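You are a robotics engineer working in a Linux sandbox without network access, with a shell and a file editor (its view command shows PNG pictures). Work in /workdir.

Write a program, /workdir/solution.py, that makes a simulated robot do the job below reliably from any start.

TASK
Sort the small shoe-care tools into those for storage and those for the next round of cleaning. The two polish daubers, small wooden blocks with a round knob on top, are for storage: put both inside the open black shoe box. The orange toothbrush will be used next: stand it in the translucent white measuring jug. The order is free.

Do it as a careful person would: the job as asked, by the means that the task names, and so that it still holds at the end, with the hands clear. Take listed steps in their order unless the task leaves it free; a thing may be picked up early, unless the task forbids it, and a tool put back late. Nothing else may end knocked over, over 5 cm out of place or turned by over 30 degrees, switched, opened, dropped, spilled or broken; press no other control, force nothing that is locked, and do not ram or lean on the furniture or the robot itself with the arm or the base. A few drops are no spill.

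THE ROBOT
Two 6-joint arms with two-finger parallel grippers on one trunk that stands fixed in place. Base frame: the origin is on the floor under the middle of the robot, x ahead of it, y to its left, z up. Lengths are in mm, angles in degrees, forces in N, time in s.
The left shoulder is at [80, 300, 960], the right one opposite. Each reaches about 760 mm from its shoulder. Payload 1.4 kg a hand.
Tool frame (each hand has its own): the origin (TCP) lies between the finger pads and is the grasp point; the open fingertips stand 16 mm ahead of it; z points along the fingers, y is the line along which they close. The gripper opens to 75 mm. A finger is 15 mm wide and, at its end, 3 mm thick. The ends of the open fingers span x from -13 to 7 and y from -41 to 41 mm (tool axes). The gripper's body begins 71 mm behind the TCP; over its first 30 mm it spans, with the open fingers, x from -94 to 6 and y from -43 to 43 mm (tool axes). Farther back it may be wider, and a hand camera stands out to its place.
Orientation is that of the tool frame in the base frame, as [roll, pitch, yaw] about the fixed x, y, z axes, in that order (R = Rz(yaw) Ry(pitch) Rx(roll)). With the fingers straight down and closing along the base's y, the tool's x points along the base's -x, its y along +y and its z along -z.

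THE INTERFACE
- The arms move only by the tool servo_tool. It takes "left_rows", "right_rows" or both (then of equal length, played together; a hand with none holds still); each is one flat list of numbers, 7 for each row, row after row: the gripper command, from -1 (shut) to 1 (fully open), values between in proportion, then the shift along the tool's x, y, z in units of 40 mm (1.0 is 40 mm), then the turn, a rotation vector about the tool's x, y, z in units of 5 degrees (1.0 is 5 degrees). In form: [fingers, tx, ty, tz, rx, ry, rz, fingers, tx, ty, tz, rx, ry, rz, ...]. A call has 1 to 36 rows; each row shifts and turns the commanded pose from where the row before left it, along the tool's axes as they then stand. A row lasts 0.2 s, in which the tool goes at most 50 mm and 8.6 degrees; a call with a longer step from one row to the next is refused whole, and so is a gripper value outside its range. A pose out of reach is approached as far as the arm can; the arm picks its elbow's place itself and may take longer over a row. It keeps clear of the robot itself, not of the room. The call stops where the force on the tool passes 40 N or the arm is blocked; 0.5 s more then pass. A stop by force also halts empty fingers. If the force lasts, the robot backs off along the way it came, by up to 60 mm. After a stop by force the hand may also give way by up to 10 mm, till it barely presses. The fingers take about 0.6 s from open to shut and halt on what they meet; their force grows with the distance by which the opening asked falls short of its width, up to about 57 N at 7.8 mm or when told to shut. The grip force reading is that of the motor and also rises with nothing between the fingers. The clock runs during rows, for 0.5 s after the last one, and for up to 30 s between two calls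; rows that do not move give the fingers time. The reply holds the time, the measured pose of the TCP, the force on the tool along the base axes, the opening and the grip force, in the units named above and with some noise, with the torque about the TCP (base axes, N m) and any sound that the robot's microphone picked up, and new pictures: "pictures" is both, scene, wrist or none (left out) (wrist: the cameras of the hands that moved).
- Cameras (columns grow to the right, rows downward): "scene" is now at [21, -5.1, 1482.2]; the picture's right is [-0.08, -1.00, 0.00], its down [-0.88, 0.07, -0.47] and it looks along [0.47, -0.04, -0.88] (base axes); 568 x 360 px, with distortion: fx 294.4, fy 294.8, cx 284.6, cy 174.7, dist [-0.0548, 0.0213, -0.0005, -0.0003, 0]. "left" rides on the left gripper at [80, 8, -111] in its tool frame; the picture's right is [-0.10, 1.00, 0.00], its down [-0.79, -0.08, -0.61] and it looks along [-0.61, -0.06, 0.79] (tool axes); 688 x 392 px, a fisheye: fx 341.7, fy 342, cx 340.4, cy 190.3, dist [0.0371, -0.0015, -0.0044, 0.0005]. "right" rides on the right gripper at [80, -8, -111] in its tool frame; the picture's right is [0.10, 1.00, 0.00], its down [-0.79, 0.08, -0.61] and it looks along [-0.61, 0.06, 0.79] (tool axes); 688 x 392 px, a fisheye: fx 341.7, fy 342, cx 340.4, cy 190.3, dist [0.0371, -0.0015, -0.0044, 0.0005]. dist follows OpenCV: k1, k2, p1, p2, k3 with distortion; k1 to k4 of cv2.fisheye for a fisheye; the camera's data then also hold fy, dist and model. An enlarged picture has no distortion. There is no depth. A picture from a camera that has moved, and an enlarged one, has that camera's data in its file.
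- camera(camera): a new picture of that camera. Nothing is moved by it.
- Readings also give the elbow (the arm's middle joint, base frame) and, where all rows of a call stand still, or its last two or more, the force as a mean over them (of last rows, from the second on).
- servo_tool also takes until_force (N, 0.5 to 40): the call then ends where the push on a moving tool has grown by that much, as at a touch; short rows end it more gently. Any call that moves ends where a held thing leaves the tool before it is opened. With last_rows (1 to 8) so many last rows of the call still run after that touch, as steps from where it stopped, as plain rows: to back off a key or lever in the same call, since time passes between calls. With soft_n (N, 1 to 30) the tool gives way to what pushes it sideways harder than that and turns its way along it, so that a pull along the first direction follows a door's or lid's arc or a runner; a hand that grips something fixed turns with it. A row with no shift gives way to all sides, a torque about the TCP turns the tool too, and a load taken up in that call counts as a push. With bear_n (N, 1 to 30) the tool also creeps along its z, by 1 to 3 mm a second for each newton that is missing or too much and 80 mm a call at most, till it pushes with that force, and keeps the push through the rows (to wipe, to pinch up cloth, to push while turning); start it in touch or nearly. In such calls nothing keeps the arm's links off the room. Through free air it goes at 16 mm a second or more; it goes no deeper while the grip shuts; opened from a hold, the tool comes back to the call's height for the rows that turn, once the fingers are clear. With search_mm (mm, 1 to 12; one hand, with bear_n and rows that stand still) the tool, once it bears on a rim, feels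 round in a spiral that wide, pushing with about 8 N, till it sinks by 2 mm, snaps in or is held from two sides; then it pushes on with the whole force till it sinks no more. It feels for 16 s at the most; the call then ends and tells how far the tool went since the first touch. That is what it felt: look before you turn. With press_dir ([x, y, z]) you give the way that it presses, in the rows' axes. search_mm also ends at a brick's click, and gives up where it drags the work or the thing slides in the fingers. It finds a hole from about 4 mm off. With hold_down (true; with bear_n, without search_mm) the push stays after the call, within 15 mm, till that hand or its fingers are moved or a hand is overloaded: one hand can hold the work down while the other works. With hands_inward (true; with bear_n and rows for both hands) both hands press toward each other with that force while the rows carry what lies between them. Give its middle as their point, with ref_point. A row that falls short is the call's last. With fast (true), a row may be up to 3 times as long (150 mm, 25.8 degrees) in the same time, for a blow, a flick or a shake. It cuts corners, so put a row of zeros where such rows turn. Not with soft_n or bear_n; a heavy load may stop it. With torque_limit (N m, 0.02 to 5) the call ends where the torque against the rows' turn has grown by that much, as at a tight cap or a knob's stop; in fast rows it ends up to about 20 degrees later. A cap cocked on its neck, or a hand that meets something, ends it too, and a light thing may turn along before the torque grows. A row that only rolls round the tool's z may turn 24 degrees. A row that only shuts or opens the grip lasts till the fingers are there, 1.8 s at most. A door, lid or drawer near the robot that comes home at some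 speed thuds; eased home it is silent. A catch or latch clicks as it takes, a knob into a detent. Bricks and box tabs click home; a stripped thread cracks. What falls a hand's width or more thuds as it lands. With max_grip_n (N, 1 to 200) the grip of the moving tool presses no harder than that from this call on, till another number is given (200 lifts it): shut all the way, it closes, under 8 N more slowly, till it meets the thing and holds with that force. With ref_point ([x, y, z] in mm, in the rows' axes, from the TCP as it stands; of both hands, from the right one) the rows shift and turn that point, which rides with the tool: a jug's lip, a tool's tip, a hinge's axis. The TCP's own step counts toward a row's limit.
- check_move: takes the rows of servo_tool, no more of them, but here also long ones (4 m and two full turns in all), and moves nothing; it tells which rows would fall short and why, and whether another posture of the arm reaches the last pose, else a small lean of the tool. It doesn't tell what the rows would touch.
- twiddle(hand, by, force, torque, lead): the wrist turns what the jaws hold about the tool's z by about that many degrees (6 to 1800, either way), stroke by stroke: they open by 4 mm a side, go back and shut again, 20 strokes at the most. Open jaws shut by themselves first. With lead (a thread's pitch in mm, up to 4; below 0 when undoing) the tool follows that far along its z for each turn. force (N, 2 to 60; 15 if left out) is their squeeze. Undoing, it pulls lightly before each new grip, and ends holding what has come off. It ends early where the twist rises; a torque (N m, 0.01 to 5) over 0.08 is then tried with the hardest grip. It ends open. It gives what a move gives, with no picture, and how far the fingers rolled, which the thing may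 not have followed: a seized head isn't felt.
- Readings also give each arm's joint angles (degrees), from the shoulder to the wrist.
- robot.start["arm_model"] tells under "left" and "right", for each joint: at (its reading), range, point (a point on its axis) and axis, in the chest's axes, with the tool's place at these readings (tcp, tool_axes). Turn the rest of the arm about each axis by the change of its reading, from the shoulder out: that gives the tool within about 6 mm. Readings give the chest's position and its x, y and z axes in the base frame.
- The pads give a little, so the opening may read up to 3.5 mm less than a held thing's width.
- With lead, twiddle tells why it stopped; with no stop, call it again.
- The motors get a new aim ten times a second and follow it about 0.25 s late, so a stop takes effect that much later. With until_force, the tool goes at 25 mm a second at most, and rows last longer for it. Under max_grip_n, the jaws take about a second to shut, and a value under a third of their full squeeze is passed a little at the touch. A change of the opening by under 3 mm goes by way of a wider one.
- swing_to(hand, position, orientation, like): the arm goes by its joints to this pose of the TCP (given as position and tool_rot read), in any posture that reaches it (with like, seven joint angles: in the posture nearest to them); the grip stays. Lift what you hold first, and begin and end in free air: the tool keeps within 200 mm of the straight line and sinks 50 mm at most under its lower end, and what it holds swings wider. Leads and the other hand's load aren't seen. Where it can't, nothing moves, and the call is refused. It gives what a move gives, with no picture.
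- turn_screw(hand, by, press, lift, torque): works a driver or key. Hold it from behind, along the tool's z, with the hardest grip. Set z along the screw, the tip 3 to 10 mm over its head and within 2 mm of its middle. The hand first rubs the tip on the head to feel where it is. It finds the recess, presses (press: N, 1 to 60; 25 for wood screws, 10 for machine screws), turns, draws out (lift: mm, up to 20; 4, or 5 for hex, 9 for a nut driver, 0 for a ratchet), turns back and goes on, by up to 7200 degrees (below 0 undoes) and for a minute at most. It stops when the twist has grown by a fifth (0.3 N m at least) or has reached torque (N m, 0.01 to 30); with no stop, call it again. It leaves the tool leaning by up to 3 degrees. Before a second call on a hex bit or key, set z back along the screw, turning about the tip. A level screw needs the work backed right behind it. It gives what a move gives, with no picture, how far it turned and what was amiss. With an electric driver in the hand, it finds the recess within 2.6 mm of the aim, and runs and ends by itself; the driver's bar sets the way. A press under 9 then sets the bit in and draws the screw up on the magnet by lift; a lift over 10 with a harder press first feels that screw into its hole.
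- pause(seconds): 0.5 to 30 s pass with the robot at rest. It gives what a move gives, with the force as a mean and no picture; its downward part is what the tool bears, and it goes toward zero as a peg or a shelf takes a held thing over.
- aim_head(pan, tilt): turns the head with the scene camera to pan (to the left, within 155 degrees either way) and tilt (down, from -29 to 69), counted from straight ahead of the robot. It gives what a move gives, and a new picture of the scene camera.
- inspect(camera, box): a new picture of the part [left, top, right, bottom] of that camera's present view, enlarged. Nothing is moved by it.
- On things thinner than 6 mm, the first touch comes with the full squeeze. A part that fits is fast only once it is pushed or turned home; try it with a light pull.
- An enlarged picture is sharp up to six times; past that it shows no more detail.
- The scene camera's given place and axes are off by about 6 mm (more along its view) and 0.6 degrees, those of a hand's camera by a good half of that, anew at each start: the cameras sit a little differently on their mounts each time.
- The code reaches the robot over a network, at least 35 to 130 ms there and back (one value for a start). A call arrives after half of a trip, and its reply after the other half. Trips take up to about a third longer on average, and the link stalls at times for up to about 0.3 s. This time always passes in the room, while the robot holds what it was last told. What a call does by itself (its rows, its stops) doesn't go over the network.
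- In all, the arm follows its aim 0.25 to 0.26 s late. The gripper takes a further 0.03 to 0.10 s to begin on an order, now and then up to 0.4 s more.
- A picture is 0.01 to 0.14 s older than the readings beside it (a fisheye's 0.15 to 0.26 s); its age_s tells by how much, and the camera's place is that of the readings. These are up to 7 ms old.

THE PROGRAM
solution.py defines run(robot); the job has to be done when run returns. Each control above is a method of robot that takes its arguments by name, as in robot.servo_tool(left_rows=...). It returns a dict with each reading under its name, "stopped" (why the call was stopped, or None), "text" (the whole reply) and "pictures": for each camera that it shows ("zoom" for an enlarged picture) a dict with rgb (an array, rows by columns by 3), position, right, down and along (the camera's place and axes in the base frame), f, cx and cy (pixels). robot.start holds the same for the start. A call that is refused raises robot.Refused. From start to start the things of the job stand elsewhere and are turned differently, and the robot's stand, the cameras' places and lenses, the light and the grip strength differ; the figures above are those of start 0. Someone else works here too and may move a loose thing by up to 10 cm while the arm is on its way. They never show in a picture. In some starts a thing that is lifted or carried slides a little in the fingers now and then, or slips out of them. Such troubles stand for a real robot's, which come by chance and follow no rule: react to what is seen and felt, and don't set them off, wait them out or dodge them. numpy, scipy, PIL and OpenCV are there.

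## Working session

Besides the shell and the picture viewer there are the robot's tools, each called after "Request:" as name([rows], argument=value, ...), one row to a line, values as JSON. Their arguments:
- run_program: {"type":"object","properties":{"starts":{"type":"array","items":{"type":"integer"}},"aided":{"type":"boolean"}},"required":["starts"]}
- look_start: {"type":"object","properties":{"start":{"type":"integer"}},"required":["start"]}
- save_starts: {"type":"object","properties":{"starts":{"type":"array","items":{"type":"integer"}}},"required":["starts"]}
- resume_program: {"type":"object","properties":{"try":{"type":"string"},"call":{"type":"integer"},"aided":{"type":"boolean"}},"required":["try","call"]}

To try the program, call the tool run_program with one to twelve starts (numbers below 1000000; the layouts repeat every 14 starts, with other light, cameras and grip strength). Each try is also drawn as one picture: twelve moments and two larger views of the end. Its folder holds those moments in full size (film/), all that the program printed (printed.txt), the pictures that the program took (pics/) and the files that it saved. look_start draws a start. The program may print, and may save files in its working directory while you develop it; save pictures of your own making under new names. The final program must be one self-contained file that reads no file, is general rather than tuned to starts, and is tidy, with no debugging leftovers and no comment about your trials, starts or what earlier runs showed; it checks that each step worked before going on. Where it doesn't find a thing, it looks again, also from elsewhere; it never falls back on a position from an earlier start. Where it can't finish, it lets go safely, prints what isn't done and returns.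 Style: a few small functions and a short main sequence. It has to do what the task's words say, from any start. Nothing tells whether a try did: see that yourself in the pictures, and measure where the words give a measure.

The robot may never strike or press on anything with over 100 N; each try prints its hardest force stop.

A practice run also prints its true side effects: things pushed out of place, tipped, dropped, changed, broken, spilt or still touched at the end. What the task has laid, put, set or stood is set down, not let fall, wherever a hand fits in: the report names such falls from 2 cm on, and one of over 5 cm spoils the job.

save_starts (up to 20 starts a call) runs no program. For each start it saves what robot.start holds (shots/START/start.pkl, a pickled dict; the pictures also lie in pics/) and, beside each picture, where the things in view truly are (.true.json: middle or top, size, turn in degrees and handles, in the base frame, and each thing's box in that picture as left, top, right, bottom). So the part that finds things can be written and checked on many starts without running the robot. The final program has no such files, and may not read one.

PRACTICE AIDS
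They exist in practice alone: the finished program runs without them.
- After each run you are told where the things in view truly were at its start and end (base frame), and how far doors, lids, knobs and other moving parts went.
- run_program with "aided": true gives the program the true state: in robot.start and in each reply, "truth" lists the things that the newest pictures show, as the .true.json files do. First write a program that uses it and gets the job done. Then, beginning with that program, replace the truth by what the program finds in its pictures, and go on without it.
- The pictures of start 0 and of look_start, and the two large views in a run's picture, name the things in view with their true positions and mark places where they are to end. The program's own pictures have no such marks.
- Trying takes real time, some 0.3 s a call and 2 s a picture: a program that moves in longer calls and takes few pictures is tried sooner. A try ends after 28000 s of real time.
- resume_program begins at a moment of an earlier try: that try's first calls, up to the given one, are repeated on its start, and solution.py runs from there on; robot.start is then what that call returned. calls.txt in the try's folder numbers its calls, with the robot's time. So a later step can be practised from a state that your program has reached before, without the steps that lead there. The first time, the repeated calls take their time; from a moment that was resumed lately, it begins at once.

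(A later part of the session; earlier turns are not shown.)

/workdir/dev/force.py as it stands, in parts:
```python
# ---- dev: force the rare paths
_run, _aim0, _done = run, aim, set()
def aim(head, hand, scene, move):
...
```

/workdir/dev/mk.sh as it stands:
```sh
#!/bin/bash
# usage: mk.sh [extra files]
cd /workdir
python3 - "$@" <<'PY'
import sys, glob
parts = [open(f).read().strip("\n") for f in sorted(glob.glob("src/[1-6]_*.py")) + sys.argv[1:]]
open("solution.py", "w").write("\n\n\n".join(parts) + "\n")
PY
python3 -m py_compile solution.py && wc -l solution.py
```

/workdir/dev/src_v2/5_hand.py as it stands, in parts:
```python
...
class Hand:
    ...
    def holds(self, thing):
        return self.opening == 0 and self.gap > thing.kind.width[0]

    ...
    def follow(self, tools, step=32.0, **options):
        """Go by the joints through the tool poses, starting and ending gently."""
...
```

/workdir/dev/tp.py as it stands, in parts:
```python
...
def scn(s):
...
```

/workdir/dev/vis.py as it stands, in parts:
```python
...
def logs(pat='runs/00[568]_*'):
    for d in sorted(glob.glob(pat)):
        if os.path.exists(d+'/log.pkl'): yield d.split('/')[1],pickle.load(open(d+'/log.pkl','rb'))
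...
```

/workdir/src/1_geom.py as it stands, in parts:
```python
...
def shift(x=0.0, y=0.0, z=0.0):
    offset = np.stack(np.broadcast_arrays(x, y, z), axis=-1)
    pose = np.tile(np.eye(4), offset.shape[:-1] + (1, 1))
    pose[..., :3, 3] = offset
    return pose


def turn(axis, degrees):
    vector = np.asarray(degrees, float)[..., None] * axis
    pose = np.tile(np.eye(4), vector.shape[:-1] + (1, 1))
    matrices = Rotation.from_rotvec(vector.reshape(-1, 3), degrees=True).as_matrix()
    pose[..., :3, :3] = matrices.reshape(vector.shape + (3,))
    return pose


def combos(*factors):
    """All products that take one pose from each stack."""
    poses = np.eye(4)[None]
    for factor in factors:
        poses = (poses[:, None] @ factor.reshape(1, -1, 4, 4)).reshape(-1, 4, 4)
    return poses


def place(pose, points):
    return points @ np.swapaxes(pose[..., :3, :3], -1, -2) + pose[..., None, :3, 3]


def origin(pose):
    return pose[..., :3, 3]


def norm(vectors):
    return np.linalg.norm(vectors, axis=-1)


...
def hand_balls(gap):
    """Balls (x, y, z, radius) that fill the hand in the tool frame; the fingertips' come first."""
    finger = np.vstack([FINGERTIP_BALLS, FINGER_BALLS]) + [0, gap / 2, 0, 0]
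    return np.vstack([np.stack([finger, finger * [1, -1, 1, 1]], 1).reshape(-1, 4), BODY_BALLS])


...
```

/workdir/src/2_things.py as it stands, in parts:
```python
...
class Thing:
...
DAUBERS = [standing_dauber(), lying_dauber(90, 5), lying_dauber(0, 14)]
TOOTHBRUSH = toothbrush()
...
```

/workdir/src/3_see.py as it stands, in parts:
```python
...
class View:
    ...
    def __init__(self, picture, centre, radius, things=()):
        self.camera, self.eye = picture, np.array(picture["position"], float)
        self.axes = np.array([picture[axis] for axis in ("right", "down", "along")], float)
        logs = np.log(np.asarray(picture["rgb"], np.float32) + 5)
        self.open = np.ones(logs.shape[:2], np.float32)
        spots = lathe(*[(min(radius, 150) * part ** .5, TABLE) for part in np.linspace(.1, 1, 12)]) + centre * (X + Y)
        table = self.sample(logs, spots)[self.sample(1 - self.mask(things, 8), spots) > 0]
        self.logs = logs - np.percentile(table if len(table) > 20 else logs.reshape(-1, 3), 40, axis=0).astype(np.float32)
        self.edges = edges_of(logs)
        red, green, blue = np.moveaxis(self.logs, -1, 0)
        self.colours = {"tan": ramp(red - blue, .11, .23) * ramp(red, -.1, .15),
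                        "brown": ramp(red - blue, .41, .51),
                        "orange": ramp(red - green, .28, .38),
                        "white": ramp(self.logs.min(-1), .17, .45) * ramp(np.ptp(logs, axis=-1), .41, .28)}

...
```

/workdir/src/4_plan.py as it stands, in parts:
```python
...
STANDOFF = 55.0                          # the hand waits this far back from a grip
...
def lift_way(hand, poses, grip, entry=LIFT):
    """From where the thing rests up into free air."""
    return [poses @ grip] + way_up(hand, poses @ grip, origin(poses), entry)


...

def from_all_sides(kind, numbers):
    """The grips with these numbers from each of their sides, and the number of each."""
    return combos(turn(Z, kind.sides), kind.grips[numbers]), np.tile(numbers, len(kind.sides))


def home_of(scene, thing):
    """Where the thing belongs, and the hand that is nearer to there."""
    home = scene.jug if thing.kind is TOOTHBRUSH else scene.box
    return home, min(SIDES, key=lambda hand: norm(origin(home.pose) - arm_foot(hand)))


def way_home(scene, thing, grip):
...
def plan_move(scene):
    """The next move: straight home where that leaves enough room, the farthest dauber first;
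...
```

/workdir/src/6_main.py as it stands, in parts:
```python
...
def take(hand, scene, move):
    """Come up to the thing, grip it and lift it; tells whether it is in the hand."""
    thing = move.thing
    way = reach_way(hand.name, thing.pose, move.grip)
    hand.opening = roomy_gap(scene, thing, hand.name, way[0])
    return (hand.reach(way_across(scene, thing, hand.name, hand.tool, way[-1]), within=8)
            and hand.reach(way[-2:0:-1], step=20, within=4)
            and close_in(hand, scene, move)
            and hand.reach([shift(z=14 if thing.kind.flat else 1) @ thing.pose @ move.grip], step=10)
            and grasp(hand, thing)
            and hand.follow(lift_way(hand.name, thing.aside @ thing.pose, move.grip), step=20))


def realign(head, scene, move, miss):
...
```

View /workdir/pics/s6.png

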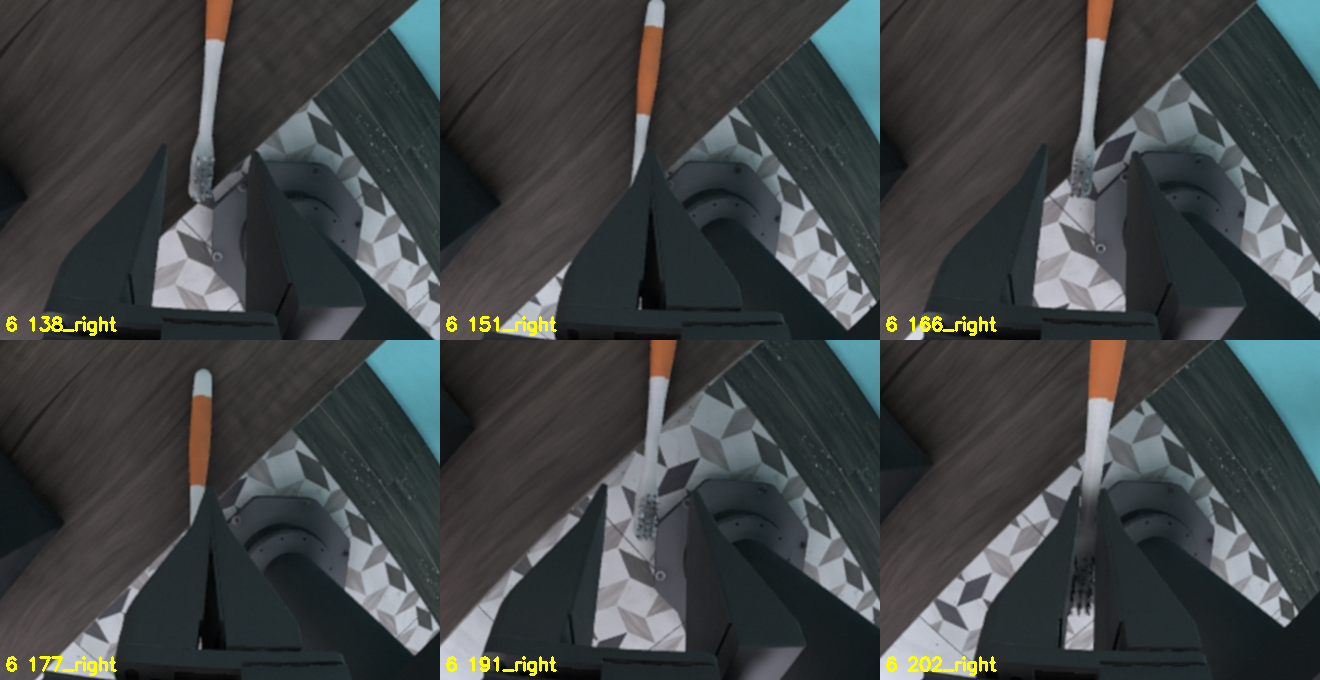

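View /workdir/pics/sL.png

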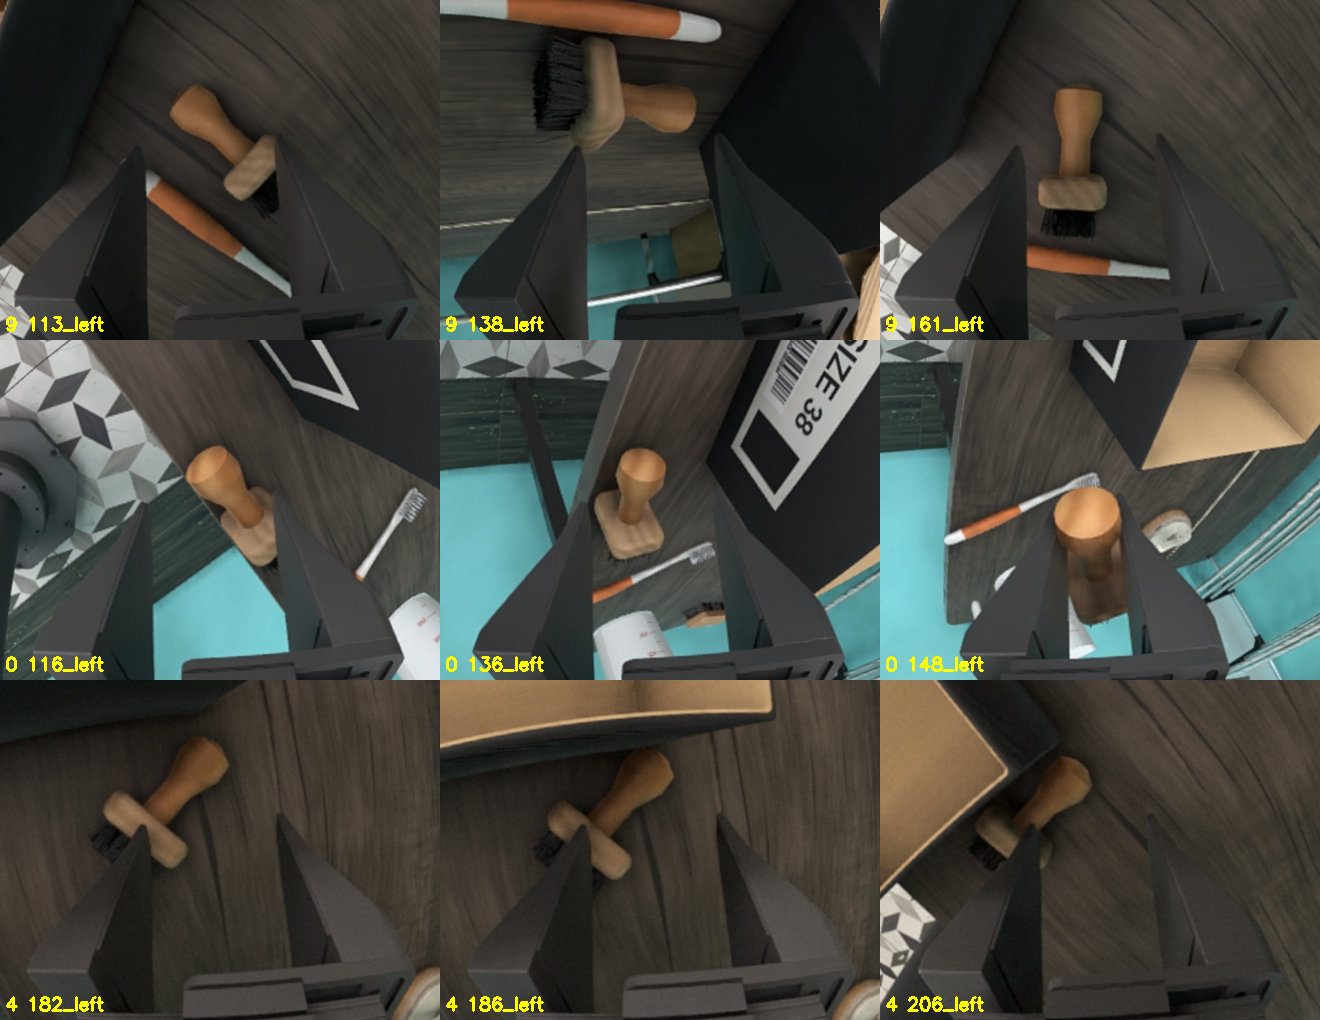

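```bash
cd /workdir && for r in 013 014 015 016; do echo "== $r"; for f in runs/${r}_*/trace.txt; do awk -v n=$(echo $f | sed 's/.*start//;s/\/.*//') '/^ M/{m=($3=="too"&&$5=="jug"); t=$8; a=$10; prev=""; g=""} m&&/^   [lr] 2 /{for(i=1;i<=NF;i++) if($i=="gap") g=$(i+1); z=$8} m&&/^  take/{printf "%s:%s/%s t%s z%s| ", n, g, $4, t, z}' $f; done; echo; done; awk '/^survey/{n++} n==7' runs/016_start6/trace.txt | cut -c1-150 | head -22
```

```text
== 013
114:6.3/6.3 t48 z765]| 115:7.0/7.0 t14 z775]| 116:7.7/7.7 t24 z763]| 117:36.2/36.2 t14 z822]| 117:7.6/7.6 t24 z767]| 118:8.7/8.7 t24 z766]| 119:8.1/8.1 t21 z769]| 120:8.1/8.1 t24 z763]| 121:8.0/8.0 t24 z767]| 122:8.1/8.1 t21 z765]| 123:8.2/8.2 t48 z771]| 124:7.2/7.2 t48 z764]| 125:6.3/6.3 t48 z767]| 
== 014
126:8.4/8.4 t24 z766]| 127:9.2/9.2 t48 z773]| 128:7.2/7.2 t48 z763]| 129:8.6/8.6 t24 z773]| 130:7.3/7.3 t24 z763]| 131:8.2/7.8 t21 z768]| 132:8.5/8.5 t24 z766]| 133:8.0/8.0 t20 z767]| 134:7.7/7.7 t24 z764]| 135:8.6/8.6 t24 z766]| 136:0.0/0.0 t24 z783]| 136:7.8/7.8 t21 z771]| 137:6.5/6.5 t48 z772]| 
== 015
138:7.5/7.5 t48 z763]| 139:6.4/6.4 t48 z767]| 140:8.8/8.8 t24 z766]| 141:6.4/6.4 t48 z773]| 142:7.9/7.9 t48 z763]| 143:4.9/4.9 t24 z776]| 144:8.4/8.4 t24 z763]| 145:6.2/6.2 t21 z769]| 146:36.0/36.0 t24 z816]| 146:8.5/8.5 t24 z764]| 147:36.0/36.0 t21 z815]| 147:8.1/8.1 t20 z769]| 148:8.7/8.7 t24 z764]| 149:8.1/7.9 t24 z767]| 
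== 016
0:7.6/7.6 t21 z769]| 0:7.8/7.8 t24 z769]| 1:6.7/6.7 t44 z773]| 1:6.1/6.1 t44 z774]| 2:6.2/6.2 t44 z763]| 2:6.2/6.2 t44 z763]| 4:8.0/8.0 t24 z763]| 4:8.4/8.3 t24 z762]| 6:8.5/0.0 t24 z765]| 6:8.5/0.0 t24 z765]| 6:8.4/8.3 t24 z765]| 6:8.5/8.5 t24 z766]| 9:7.9/7.9 t21 z767]| 9:36.0/36.0 t21 z816]| 9:7.6/7.6 t24 z766]| 
survey sho[569, 228]/89:0.90 mea[521, -254]/34:0.92 too[411, -27]/132:0.73 dau[652, 26]/21:0.92 inbox dau[569, 219]/124:0.77 injug 0 edge 394.0 offset
 M r too -> jug Q22 tilt 24 aslant 0.0
   r 25   t 332.1 at [365, 28, 931] gap 36.0 F [-4, -7, 0] want [363, 26, 926] sp 19 
   r 7   t 334.1 at [364, 27, 823] gap 36.0 F [0, 0, 2] want [363, 26, 817] sp 55 
   r 2   t 335.1 at [363, 24, 817] gap 36.0 F [-2, -4, 0] want [363, 26, 819] sp 54 
  sight [0, -1, -4] 0.61
   r 3   t 337.6 at [365, 25, 808] gap 36.0 F [1, 0, 2] want [365, 22, 806] sp 58 
   r 5   t 339.2 at [379, 8, 775] gap 36.0 F [0, 1, 2] want [378, 8, 777] sp 68 
   r 20 bear  t 343.7 at [379, 9, 765] gap 35.8 F [-4, -4, 6] 
   r 1   t 344.7 at [384, 13, 765] gap 16.0 F [-2, -3, 6] 
   r 2   t 345.7 at [384, 13, 765] gap 16.0 F [-3, -2, 5] 
   r 20 bear  t 350.3 at [384, 14, 765] gap 15.8 F [-2, -2, 6] 
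   r 1   t 351.2 at [385, 15, 765] gap 8.4 F [-1, 0, 6] 
   r 2   t 352.2 at [385, 15, 765] gap 8.4 F [-1, 1, 6] 
   r 9   t 354.6 at [377, 1, 889] gap 8.3 F [-1, 0, -2] want [378, 8, 918] sp 19 
  take True gap 8.3
   r 16   t 358.6 at [493, -239, 1070] gap 8.3 F [-6, 2, -4] want [494, -236, 1066] sp 23 
   r 2   t 359.5 at [494, -238, 1069] gap 8.3 F [-3, 0, -1] want [494, -237, 1067] sp 22 
  bring True gap 8.3
  aim True [507, -292, 755]
   r 15   t 364.7 at [379, 8, 916] gap 8.3 F [-4, -6, -1] want [378, 8, 918] sp 19 
  bring True gap 8.3
```

```bash
cd /workdir && python3 - <<'E'
p='src/4_plan.py'
s=open(p).read()
old=s[s.index("def from_all_sides"):s.index("def home_of")]
new='''def from_all_sides(kind, numbers):
    """The grips with these numbers from each side where the open fingers get past the thing, and their numbers."""
    grips, numbers = combos(turn(Z, kind.sides), kind.grips[numbers]), np.tile(numbers, len(kind.sides))
    fingers = hand_balls(kind.gaps[0])
    centres = place(grips[:, None] @ shift(z=np.linspace(-STANDOFF, 0, 6)), fingers[:, :3])
    room = norm(centres[..., None, :] - kind.balls[:, :3]) - fingers[:, 3:] - kind.balls[:, 3]
    passing = room.min((1, 2, 3)) > 3
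    return grips[passing], numbers[passing]


'''
s=s.replace(old,new); open(p,'w').write(s)
p='src/6_main.py'
s=open(p).read()
s=s.replace("""            and hand.follow(lift_way(hand.name, thing.aside @ thing.pose, move.grip), step=20))
""","""            and hand.follow(lift_way(hand.name, thing.aside @ thing.pose, move.grip), step=20)
            and hand.holds(thing))
""")
open(p,'w').write(s)
E
cat > dev/t13.py <<'E'
src=open('dev/tp.py').read().split("if __name__")[0]; exec(src)
for k in DAUBERS+[TOOTHBRUSH]:
    t0=time.time(); g,n=from_all_sides(k,np.arange(len(k.grips))); print(k.name,len(g),'of',len(k.grips)*len(k.sides),f'{time.time()-t0:.2f}s')
    grips=combos(turn(Z,k.sides),k.grips); fingers=hand_balls(k.gaps[0])
    centres = place(grips[:, None] @ shift(z=np.linspace(-STANDOFF, 0, 6)), fingers[:, :3])
    room = (norm(centres[..., None, :] - k.balls[:, :3]) - fingers[:, 3:] - k.balls[:, 3]).min((1,2,3))
    print('  room pct',np.percentile(room,[0,10,25,50,75,100]))
    if k in DAUBERS[1:]:
        R=room.reshape(len(k.sides),5,-1)[:,0]
        for s,r in zip(k.sides,R): print('  ',s,''.join('#' if v>3 else '+' if v>0 else '.' for v in r))
    if k is DAUBERS[0]: print(room.reshape(len(k.sides),-1).min(0).round())
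E
python3 dev/t13.py
```

```text
dauber 1500 of 1500 0.10s
  room pct [4.  4.  4.  4.1 4.1 4.1]
[4. 4. 4. 4. 4. 4. 4. 4. 4. 4. 4. 4. 4. 4. 4. 4. 4. 4. 4. 4. 4. 4. 4. 4. 4.]
dauber 1408 of 2420 0.12s
  room pct [-24.1  -7.1  -1.1   4.3   4.9   5.6]
   -50 ......................
   -40 +++++++++++...........
   -30 #############++.......
   -20 ################+.....
   -10 #################+....
   0 ###################+..
   10 #################+....
   20 ################+.....
   30 #############++.......
   40 +++++++++++...........
   50 ......................
   130 ........+++++#####++++
   140 .....+++##############
   150 ....++################
   160 ...++#################
   170 ..+###################
   180 +#####################
   190 ..+###################
   200 ...++#################
   210 ....++################
   220 .....+++##############
   230 ........+++++#####++++
dauber 1212 of 2420 0.07s
  room pct [-28.6 -15.   -5.7   3.    4.9   5.5]
   -50 ......................
   -40 +####+++++............
   -30 ###########+..........
   -20 #############+........
   -10 ###############+......
   0 ##################++..
   10 ###############+......
   20 #############+........
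   30 ###########+..........
   40 +####+++++............
   50 ......................
   130 ...........++++#######
   140 ..........+###########
   150 ........+#############
   160 .......+##############
   170 ....++################
   180 ++####################
   190 ....++################
   200 .......+##############
   210 ........+#############
   220 ..........+###########
   230 ...........++++#######
toothbrush 1245 of 1260 0.07s
  room pct [-8.4  3.9  4.4  5.   5.8  7. ]
```

```bash
cd /workdir && cat > dev/t14.py <<'E'
import sys
src=open('dev/tp.py').read().split("def scn")[0]
rest="def scn"+open('dev/tp.py').read().split("def scn")[1].split("def sim")[0]
exec(src); 
plan=open('src/4_plan.py').read()
for a,b in zip(sys.argv[1::2],sys.argv[2::2]):
    assert a in plan; plan=plan.replace(a,b)
exec(plan); exec(rest)
for s in (0,3,5,6,8,10):
    sc=scn(s); out=[]
    for k in range(9):
        if not sc.loose: break
        m=plan_move(sc)
        if not m: out.append('NONE'); break
        th=m.thing; txt=f'{m.hand[0]}{th.kind.name[0]}{"" if m.home else "*"}{m.quality:.0f}'
        if not m.home and th.kind is TOOTHBRUSH:
            x=place(m.goal,np.array([[0,0,0],[75,0,0],[190,0,0.]]))[:,0]-sc.edge
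            txt+=f'(grip {origin(m.grip@shift(z=9))[0]:.0f}; edge {x.round()})'
        out.append(txt); sc.loose.remove(th); (sc.in_box if m.home else sc.loose).append(Thing(th.kind,m.goal))
    print(s,*out,flush=True)
E
(python3 dev/t14.py > /tmp/a.txt &  python3 dev/t14.py "scene.edge + 40 - place(poses, kind.balls[:, :3])[..., 0].min(-1), 0) / 8" "scene.edge + 55 - place(poses, kind.balls[:, :3])[..., 0].min(-1), 0) / 4" > /tmp/b.txt; wait); cat /tmp/a.txt; echo; cat /tmp/b.txt
```

```text
0 ld27 ld19 rt*18(grip 85; edge [125.  76.   3.]) rt22
3 ld23 ld24 rt*15(grip 20; edge [151. 114.  56.]) rt17
5 ld26 ld10 rt*8(grip 112; edge [116.  59. -29.]) lt*20(grip 112; edge [185. 120.  21.]) rt22
6 ld27 rt*15(grip 85; edge [136.  79.  -9.]) rt22 rd*15 ld26
8 ld15 ld24 rt*21(grip 85; edge [171. 134.  76.]) rt21
10 ld25 lt*21(grip 20; edge [45. 45. 45.]) rt22 ld13

0 ld27 ld19 rt*13(grip 112; edge [205. 156.  83.]) rt17
3 ld23 ld24 rt*11(grip 50; edge [177. 151. 112.]) lt*22(grip 85; edge [225. 160.  61.]) rt22
5 ld26 ld10 rt*6(grip 112; edge [136.  79.  -9.]) lt*17(grip 112; edge [205. 140.  41.]) rt22
6 ld27 rd*15 ld26 rt*10(grip 85; edge [156.  99.  11.]) rt22
8 ld15 ld24 rt*21(grip 85; edge [171. 134.  76.]) rt21
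10 ld25 lt*19(grip 50; edge [45. 45. 45.]) rt22 ld13
```

```bash
cd /workdir && sed -i 's|scene.edge + 40 - place(poses, kind.balls\[:, :3\])\[..., 0\].min(-1), 0) / 8|scene.edge + 50 - place(poses, kind.balls[:, :3])[..., 0].min(-1), 0) / 6|' src/4_plan.py && grep -n "scene.edge + 50" src/4_plan.py && python3 dev/t14.py && timeout 500 python3 dev/mc.py d 40 | cut -c1-100
```

```text
217:    worth -= np.maximum(scene.edge + 50 - place(poses, kind.balls[:, :3])[..., 0].min(-1), 0) / 6
0 ld27 ld19 rt*14(grip 85; edge [125.  76.   3.]) rt22
3 ld23 ld24 rt*13(grip 50; edge [145.  96.  23.]) rt19
5 ld26 ld10 rt*9(grip 140; edge [105.  56. -17.]) rt15
6 ld27 rt*15(grip 85; edge [156.  99.  11.]) rt22 rd*15 ld26
8 ld15 ld24 rt*18(grip 50; edge [29. 42. 62.]) rt22
10 ld25 rt*18(grip 85; edge [97. 71. 32.]) rt22 ld13
ok 28 of 40 lowQ 4 moves 3.5 time 13.630839085578918
False 4 k2 [615. 291.] yaw 136 room 14 [28, 22]
False 7 k1 [742.  -1.] yaw 109 room 54 [24, 19]
False 8 k1 [650. 135.] yaw 152 room 7 [24, 22, 22]
True 9 k2 [613.  95.] yaw 101 room 27 [25, 20, 1]
False 10 k2 [719. 178.] yaw -58 room 33 [25, 20, 22]
True 12 k1 [685.  94.] yaw 151 room 32 [23, 15, 2]
False 15 k1 [646. 260.] yaw 119 room 10 [28, 15]
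False 16 k1 [744.  17.] yaw 2 room 86 [26, 15]
False 17 k2 [630. 148.] yaw 13 room 17 [25, 14, 22]
False 18 k1 [600. 220.] yaw 140 room 3 [28, 22]
True 23 k1 [587. 113.] yaw 149 room 18 [25, 20, 2]
False 26 k1 [722. 180.] yaw 93 room 5 [23, 15]
False 33 k1 [714.   0.] yaw -82 room 59 [26, 9, 15]
True 35 k1 [663. -21.] yaw 49 room 3 [19, -2, 22, 8, 19]
False 37 k1 [587. 140.] yaw -178 room 1 [25, 20]
False 38 k1 [641. 156.] yaw 25 room 7 [18, 22, 9]
```

```bash
cd /workdir && sed -i 's|scene.edge + 50 - place(poses, kind.balls\[:, :3\])\[..., 0\].min(-1), 0) / 6|scene.edge + 40 - place(poses, kind.balls[:, :3])[..., 0].min(-1), 0) / 8|' src/4_plan.py && grep -c "scene.edge + 40" src/4_plan.py && sed 's/_done = run, aim, set()/_done = run, aim, {"t", "d"}/' dev/force.py > dev/force2.py && dev/mk.sh dev/trace.py dev/force2.py
```

```text
1
1218 solution.py
```

Request:
run_program(starts=[0,4,9,8,13,12], aided=true)

```text
start 0: the program ran to its end; ended at 309 s after 148 calls; force stops 0; side effects: none; picture: runs/017_start0/film.png
truly, at the start (base frame, mm): black polish dauber middle [464.0, -1.0, 790.0], turned -83.0 degrees; shoe box middle [584.0, 243.0, 808.0], turned -79.0 degrees; brown polish dauber middle [686.0, 21.0, 790.0], turned 33.0 degrees; toothbrush middle [518.0, -98.0, 758.0], turned 29.0 degrees; measuring jug middle [553.0, -283.0, 822.0], turned 172.0 degrees; box lid middle [560.0, 620.0, 768.0], turned -90.0 degrees; front box flap middle [730.0, 485.0, 954.0], turned to 0.1 degrees (shut -245.0, open 0.0); wooden shoe brush middle [765.0, -335.0, 767.0], turned -32.0 degrees; scrubber handle middle [761.0, -171.0, 803.0], turned to 14.9 degrees (shut 0.0, open 80.0); white scrubber middle [828.0, -205.0, 778.0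], turned -27.0 degrees
truly, at the end (base frame, mm): black polish dauber middle [583.0, 298.0, 774.0], turned 116.0 degrees; shoe box middle [583.0, 242.0, 808.0], turned -79.0 degrees; brown polish dauber middle [618.0, 204.0, 794.0], turned -32.0 degrees; toothbrush middle [572.0, -281.0, 835.0], turned 60.0 degrees; measuring jug middle [553.0, -283.0, 822.0], turned 173.0 degrees; front box flap middle [730.0, 485.0, 954.0], turned to 0.1 degrees (shut -245.0, open 0.0)
truly, parts that move: front box flap turns from -245 (shut) to 0 (open) degrees: 0.1 at the start, 0.1 to 0.1 on the way, 0.1 at the end; scrubber handle turns from 0 (shut) to 80 (open) degrees: 14.9 at the start, 14.9 to 14.9 on the way, 14.9 at the end; right box flap turns from -255 (shut) to 0 (open) degrees: 0.1 at the start, 0.1 to 0.1 on the way, 0.1 at the end
(tipped) S too[522, -99]/29:0.81 dau[692, 21]/30:0.92 B J 0
ld18 S too[521, -100]/29:0.79 dauL[459, 67]/91:0.77 B dau[631, 207]/-10:0.65 J 0
ld19 S too[519, -102]/28:0.77 B dau[628, 207]/103:0.64 dauL[591, 299]/114:0.64 J 0
rt*18 S too[490, 7]/-71:0.87 B dau[626, 211]/-13:0.63 dauL[589, 306]/112:0.64 J 0
rt20 S B dau[624, 213]/96:0.66 dauL[587, 308]/113:0.69 J 1
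Done: both daubers are in the box and the toothbrush stands in the jug.

start 4: the program ran to its end; ended at 237 s after 124 calls; force stops 0; side effects: none; picture: runs/017_start4/film.png
truly, at the start (base frame, mm): black polish dauber middle [471.0, 78.0, 790.0], turned 126.0 degrees; shoe box middle [473.0, 325.0, 808.0], turned -94.0 degrees; brown polish dauber middle [637.0, 167.0, 790.0], turned -88.0 degrees; toothbrush middle [470.0, -29.0, 758.0], turned 153.0 degrees; measuring jug middle [470.0, -252.0, 822.0], turned 13.0 degrees; front box flap middle [680.0, 535.0, 954.0], turned to 0.1 degrees (shut -245.0, open 0.0); box lid middle [510.0, 670.0, 768.0], turned -90.0 degrees; wooden shoe brush middle [715.0, -285.0, 767.0], turned -32.0 degrees
truly, at the end (base frame, mm): black polish dauber middle [495.0, 383.0, 771.0], turned -22.0 degrees; shoe box middle [473.0, 326.0, 808.0], turned -94.0 degrees; brown polish dauber middle [474.0, 275.0, 794.0], turned 162.0 degrees; toothbrush middle [458.0, -243.0, 838.0], turned 78.0 degrees; measuring jug middle [470.0, -252.0, 822.0], turned 13.0 degrees; front box flap middle [680.0, 535.0, 954.0], turned to 0.1 degrees (shut -245.0, open 0.0)
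truly, parts that move: front box flap turns from -245 (shut) to 0 (open) degrees: 0.1 at the start, 0.1 to 0.1 on the way, 0.1 at the end; scrubber handle turns from 0 (shut) to 80 (open) degrees: 14.9 at the start, 14.9 to 14.9 on the way, 14.9 at the end; right box flap turns from -255 (shut) to 0 (open) degrees: 0.1 at the start, 0.1 to 0.1 on the way, 0.1 at the end
(tipped) S too[479, -31]/153:0.94 dau[647, 164]/91:0.83 dauL[534, 114]/34:0.82 B J 0
ld18 S too[474, -28]/153:0.94 dauL[529, 117]/34:0.82 B dau[485, 276]/-27:0.71 J 0
rt22 S dauL[533, 105]/34:0.83 B dau[487, 265]/21:0.71 J 1
ld2   sight [0, -2, -4] 0.58
S B dau[484, 272]/7:0.73 dauL[515, 382]/-124:0.75 J 1
Done: both daubers are in the box and the toothbrush stands in the jug.

start 9: the program ran to its end; ended at 290 s after 141 calls; force stops 0; side effects: none; picture: runs/017_start9/film.png
truly, at the start (base frame, mm): black polish dauber middle [571.0, -10.0, 790.0], turned -91.0 degrees; shoe box middle [530.0, 310.0, 808.0], turned -76.0 degrees; brown polish dauber middle [646.0, 7.0, 790.0], turned 162.0 degrees; toothbrush middle [518.0, 19.0, 758.0], turned -91.0 degrees; measuring jug middle [524.0, -312.0, 822.0], turned -83.0 degrees; wooden shoe brush middle [715.0, -285.0, 767.0], turned -32.0 degrees; scrubber handle middle [711.0, -121.0, 803.0], turned to 14.9 degrees (shut 0.0, open 80.0); front box flap middle [680.0, 535.0, 954.0], turned to 0.1 degrees (shut -245.0, open 0.0); box lid middle [510.0, 670.0, 768.0], turned -90.0 degrees; white scrubber middle [778.0, -155.0, 778.0], turned -27.0 degrees; scrubber pad middle [771.0, -151.0, 759.0]; charging lead plug middle [795.0, 331.0, 753.0], turned 165.0 degrees
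truly, at the end (base frame, mm): black polish dauber middle [501.0, 368.0, 774.0], turned -84.0 degrees; shoe box middle [530.0, 310.0, 808.0], turned -76.0 degrees; brown polish dauber middle [553.0, 269.0, 794.0], turned 104.0 degrees; toothbrush middle [537.0, -287.0, 841.0], turned 38.0 degrees; measuring jug middle [524.0, -311.0, 822.0], turned -83.0 degrees; front box flap middle [680.0, 535.0, 954.0], turned to 0.1 degrees (shut -245.0, open 0.0)
truly, parts that move: scrubber handle turns from 0 (shut) to 80 (open) degrees: 14.9 at the start, 14.9 to 14.9 on the way, 14.9 at the end; front box flap turns from -245 (shut) to 0 (open) degrees: 0.1 at the start, 0.1 to 0.1 on the way, 0.1 at the end; right box flap turns from -255 (shut) to 0 (open) degrees: 0.1 at the start, 0.1 to 0.1 on the way, 0.1 at the end
(tipped) S too[519, 23]/-91:0.95 dau[648, 11]/162:0.93 dauL[574, 73]/87:0.90 B J 0
ld25 S too[519, 20]/-91:0.95 dauL[575, 70]/87:0.93 B dau[561, 276]/114:0.80 J 0
rt20 S dauL[575, 74]/87:0.91 B dau[561, 278]/20:0.77 J 1
rd*13   sight [-4, 6, 0] 0.58
S dauL[516, 65]/117:0.92 B dau[561, 282]/-44:0.79 J 1
ld22 S B dau[559, 283]/61:0.79 dauL[506, 382]/-92:0.80 J 1
Done: both daubers are in the box and the toothbrush stands in the jug.

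start 8: the program ran to its end; ended at 291 s after 154 calls; force stops 0; side effects: none; picture: runs/017_start8/film.png
truly, at the start (base frame, mm): black polish dauber middle [644.0, -36.0, 790.0], turned 156.0 degrees; shoe box middle [512.0, 261.0, 808.0], turned -91.0 degrees; brown polish dauber middle [664.0, 31.0, 790.0], turned 67.0 degrees; toothbrush middle [512.0, -102.0, 758.0], turned 26.0 degrees; measuring jug middle [518.0, -357.0, 822.0], turned -43.0 degrees; box lid middle [560.0, 620.0, 768.0], turned -90.0 degrees; front box flap middle [730.0, 485.0, 954.0], turned to 0.1 degrees (shut -245.0, open 0.0); wooden shoe brush middle [765.0, -335.0, 767.0], turned -32.0 degrees; scrubber handle middle [761.0, -171.0, 803.0], turned to 14.9 degrees (shut 0.0, open 80.0)
truly, at the end (base frame, mm): black polish dauber middle [509.0, 310.0, 794.0], turned -121.0 degrees; shoe box middle [512.0, 261.0, 808.0], turned -91.0 degrees; brown polish dauber middle [515.0, 198.0, 794.0], turned -17.0 degrees; toothbrush middle [528.0, -348.0, 841.0], turned 5.0 degrees; measuring jug middle [518.0, -357.0, 822.0], turned -43.0 degrees; front box flap middle [730.0, 485.0, 954.0], turned to 0.1 degrees (shut -245.0, open 0.0)
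truly, parts that move: front box flap turns from -245 (shut) to 0 (open) degrees: 0.1 at the start, 0.1 to 0.1 on the way, 0.1 at the end; scrubber handle turns from 0 (shut) to 80 (open) degrees: 14.9 at the start, 14.9 to 14.9 on the way, 14.9 at the end; right box flap turns from -255 (shut) to 0 (open) degrees: 0.1 at the start, 0.1 to 0.1 on the way, 0.1 at the end
(tipped) ld15 ld23 rt*22 rt22 Done: both daubers are in the box and the toothbrush stands in the jug.

start 13: the program ran to its end; ended at 218 s after 109 calls; force stops 0; side effects: none; picture: runs/017_start13/film.png
truly, at the start (base frame, mm): black polish dauber middle [510.0, -3.0, 790.0], turned 157.0 degrees; shoe box middle [503.0, 263.0, 808.0], turned 1.0 degrees; brown polish dauber middle [648.0, 49.0, 790.0], turned -53.0 degrees; toothbrush middle [510.0, -155.0, 758.0], turned -180.0 degrees; measuring jug middle [470.0, -372.0, 822.0], turned 96.0 degrees; front box flap middle [680.0, 485.0, 954.0], turned to 0.1 degrees (shut -245.0, open 0.0); box lid middle [510.0, 620.0, 768.0], turned -90.0 degrees; charging lead plug middle [795.0, 281.0, 753.0], turned 165.0 degrees; wooden shoe brush middle [715.0, -335.0, 767.0], turned -32.0 degrees; scrubber handle middle [711.0, -171.0, 803.0], turned to 14.9 degrees (shut 0.0, open 80.0)
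truly, at the end (base frame, mm): black polish dauber middle [460.0, 280.0, 771.0], turned -86.0 degrees; shoe box middle [501.0, 260.0, 808.0], turned 1.0 degrees; brown polish dauber middle [556.0, 265.0, 794.0], turned -31.0 degrees; toothbrush middle [473.0, -373.0, 839.0], turned 100.0 degrees; measuring jug middle [470.0, -372.0, 822.0], turned 96.0 degrees; front box flap middle [680.0, 485.0, 954.0], turned to 0.1 degrees (shut -245.0, open 0.0); box lid middle [510.0, 620.0, 768.0], turned -90.0 degrees
truly, parts that move: front box flap turns from -245 (shut) to 0 (open) degrees: 0.1 at the start, 0.1 to 0.1 on the way, 0.1 at the end; scrubber handle turns from 0 (shut) to 80 (open) degrees: 14.9 at the start, 14.9 to 14.9 on the way, 14.9 at the end; right box flap turns from -255 (shut) to 0 (open) degrees: 0.1 at the start, 0.1 to 0.1 on the way, 0.1 at the end
(tipped) S too[512, -154]/-179:0.97 dau[650, 53]/-50:0.95 dauL[538, 64]/64:0.94 B J 0
ld25 S too[511, -157]/-179:0.97 dauL[537, 62]/64:0.94 B dau[561, 276]/41:0.82 J 0
ld20 S too[513, -159]/-179:0.97 B dau[561, 271]/-30:0.85 dauL[464, 281]/180:0.77 J 0
rt15 S B dau[558, 275]/-13:0.82 dauL[461, 287]/180:0.76 J 1
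Done: both daubers are in the box and the toothbrush stands in the jug.

start 12: the program ran to its end; ended at 233 s after 117 calls; force stops 0; side effects: none; picture: runs/017_start12/film.png
truly, at the start (base frame, mm): black polish dauber middle [617.0, 48.0, 790.0], turned -61.0 degrees; shoe box middle [593.0, 306.0, 808.0], turned 91.0 degrees; brown polish dauber middle [685.0, 73.0, 790.0], turned -152.0 degrees; toothbrush middle [711.0, -47.0, 758.0], turned -173.0 degrees; measuring jug middle [521.0, -281.0, 822.0], turned 166.0 degrees; wooden shoe brush middle [765.0, -285.0, 767.0], turned -32.0 degrees; scrubber handle middle [761.0, -121.0, 803.0], turned to 14.9 degrees (shut 0.0, open 80.0); front box flap middle [730.0, 535.0, 954.0], turned to 0.1 degrees (shut -245.0, open 0.0); box lid middle [560.0, 670.0, 768.0], turned -90.0 degrees
truly, at the end (base frame, mm): black polish dauber middle [549.0, 319.0, 771.0], turned 55.0 degrees; shoe box middle [591.0, 303.0, 808.0], turned 91.0 degrees; brown polish dauber middle [640.0, 305.0, 794.0], turned -97.0 degrees; toothbrush middle [536.0, -290.0, 835.0], turned -78.0 degrees; measuring jug middle [521.0, -281.0, 822.0], turned 167.0 degrees; front box flap middle [730.0, 535.0, 954.0], turned to 0.1 degrees (shut -245.0, open 0.0)
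truly, parts that move: scrubber handle turns from 0 (shut) to 80 (open) degrees: 14.9 at the start, 14.9 to 14.9 on the way, 14.9 at the end; front box flap turns from -245 (shut) to 0 (open) degrees: 0.1 at the start, 0.1 to 0.1 on the way, 0.1 at the end; right box flap turns from -255 (shut) to 0 (open) degrees: 0.1 at the start, 0.1 to 0.1 on the way, 0.1 at the end
(tipped) S too[715, -30]/-172:0.97 dau[688, 89]/23:0.92 dauL[580, 24]/-131:0.88 B J 0
ld15 S too[718, -43]/-172:0.97 dauL[583, 12]/-133:0.88 B dau[655, 316]/28:0.74 J 0
ld15 S too[714, -48]/-172:0.97 B dau[649, 305]/108:0.73 dauL[556, 292]/28:0.65 J 0
rt15 S B dau[655, 308]/-40:0.76 dauL[559, 294]/25:0.64 J 1
Done: both daubers are in the box and the toothbrush stands in the jug.
```

```bash
cd /workdir && dev/mk.sh && awk 'length>120{print FILENAME":"FNR": "length}' src/*.py; python3 -m pyflakes solution.py 2>&1 | head; python3 - <<'E'
import ast,re,collections
s=open('solution.py').read(); t=ast.parse(s)
names=collections.Counter(re.findall(r'[A-Za-z_]\w*',s))
defs=[n for n in ast.walk(t) if isinstance(n,(ast.FunctionDef,ast.ClassDef))]
print('functions',len(defs),'longest',sorted(((n.end_lineno-n.lineno+1,n.name) for n in defs if isinstance(n,ast.FunctionDef)),reverse=True)[:8])
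print('unused defs',[n.name for n in defs if names[n.name]<2])
print('unused consts',[x.id for n in t.body if isinstance(n,ast.Assign) for tg in n.targets for x in ast.walk(tg) if isinstance(x,ast.Name) and names[x.id]<2])
for f in defs:
    if isinstance(f,ast.FunctionDef):
        used={x.id for x in ast.walk(f) if isinstance(x,ast.Name) and isinstance(x.ctx,ast.Load)}
        un=[a.arg for a in f.args.args if a.arg not in used and a.arg!='self']+[x.id for x in ast.walk(f) if isinstance(x,ast.Name) and isinstance(x.ctx,ast.Store) and x.id not in used and x.id!='_']
        if un: print(f.name,un)
print(re.findall(r'open\(|print\(|truth|trace|debug',s))
E
```

```text
1131 solution.py
src/3_see.py:38: 122
python3.13: No module named pyflakes
functions 119 longest [(24, 'take_in'), (21, 'rate'), (20, 'slide'), (20, 'plan_detours'), (18, 'close_in'), (16, 'toothbrush'), (16, 'solve_arm'), (16, 'carry_out')]
unused defs ['run', '__post_init__']
unused consts []
['trace', 'print(', 'print(', 'print(']
```

```bash
cd /workdir && python3 - <<'E'
p='src/3_see.py'
s=open(p).read()
old="""        self.logs = logs - np.percentile(table if len(table) > 20 else logs.reshape(-1, 3), 40, axis=0).astype(np.float32)
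"""
new="""        table = table if len(table) > 20 else logs.reshape(-1, 3)
        self.logs = logs - np.percentile(table, 40, axis=0).astype(np.float32)
"""
assert old in s
open(p,'w').write(s.replace(old,new))
E
dev/mk.sh && rm -rf dev/src_v3 && cp -r src dev/src_v3 && md5sum solution.py
```

```text
1132 solution.py
2b27e82360909f3153b94c835cc8406f  solution.py
```

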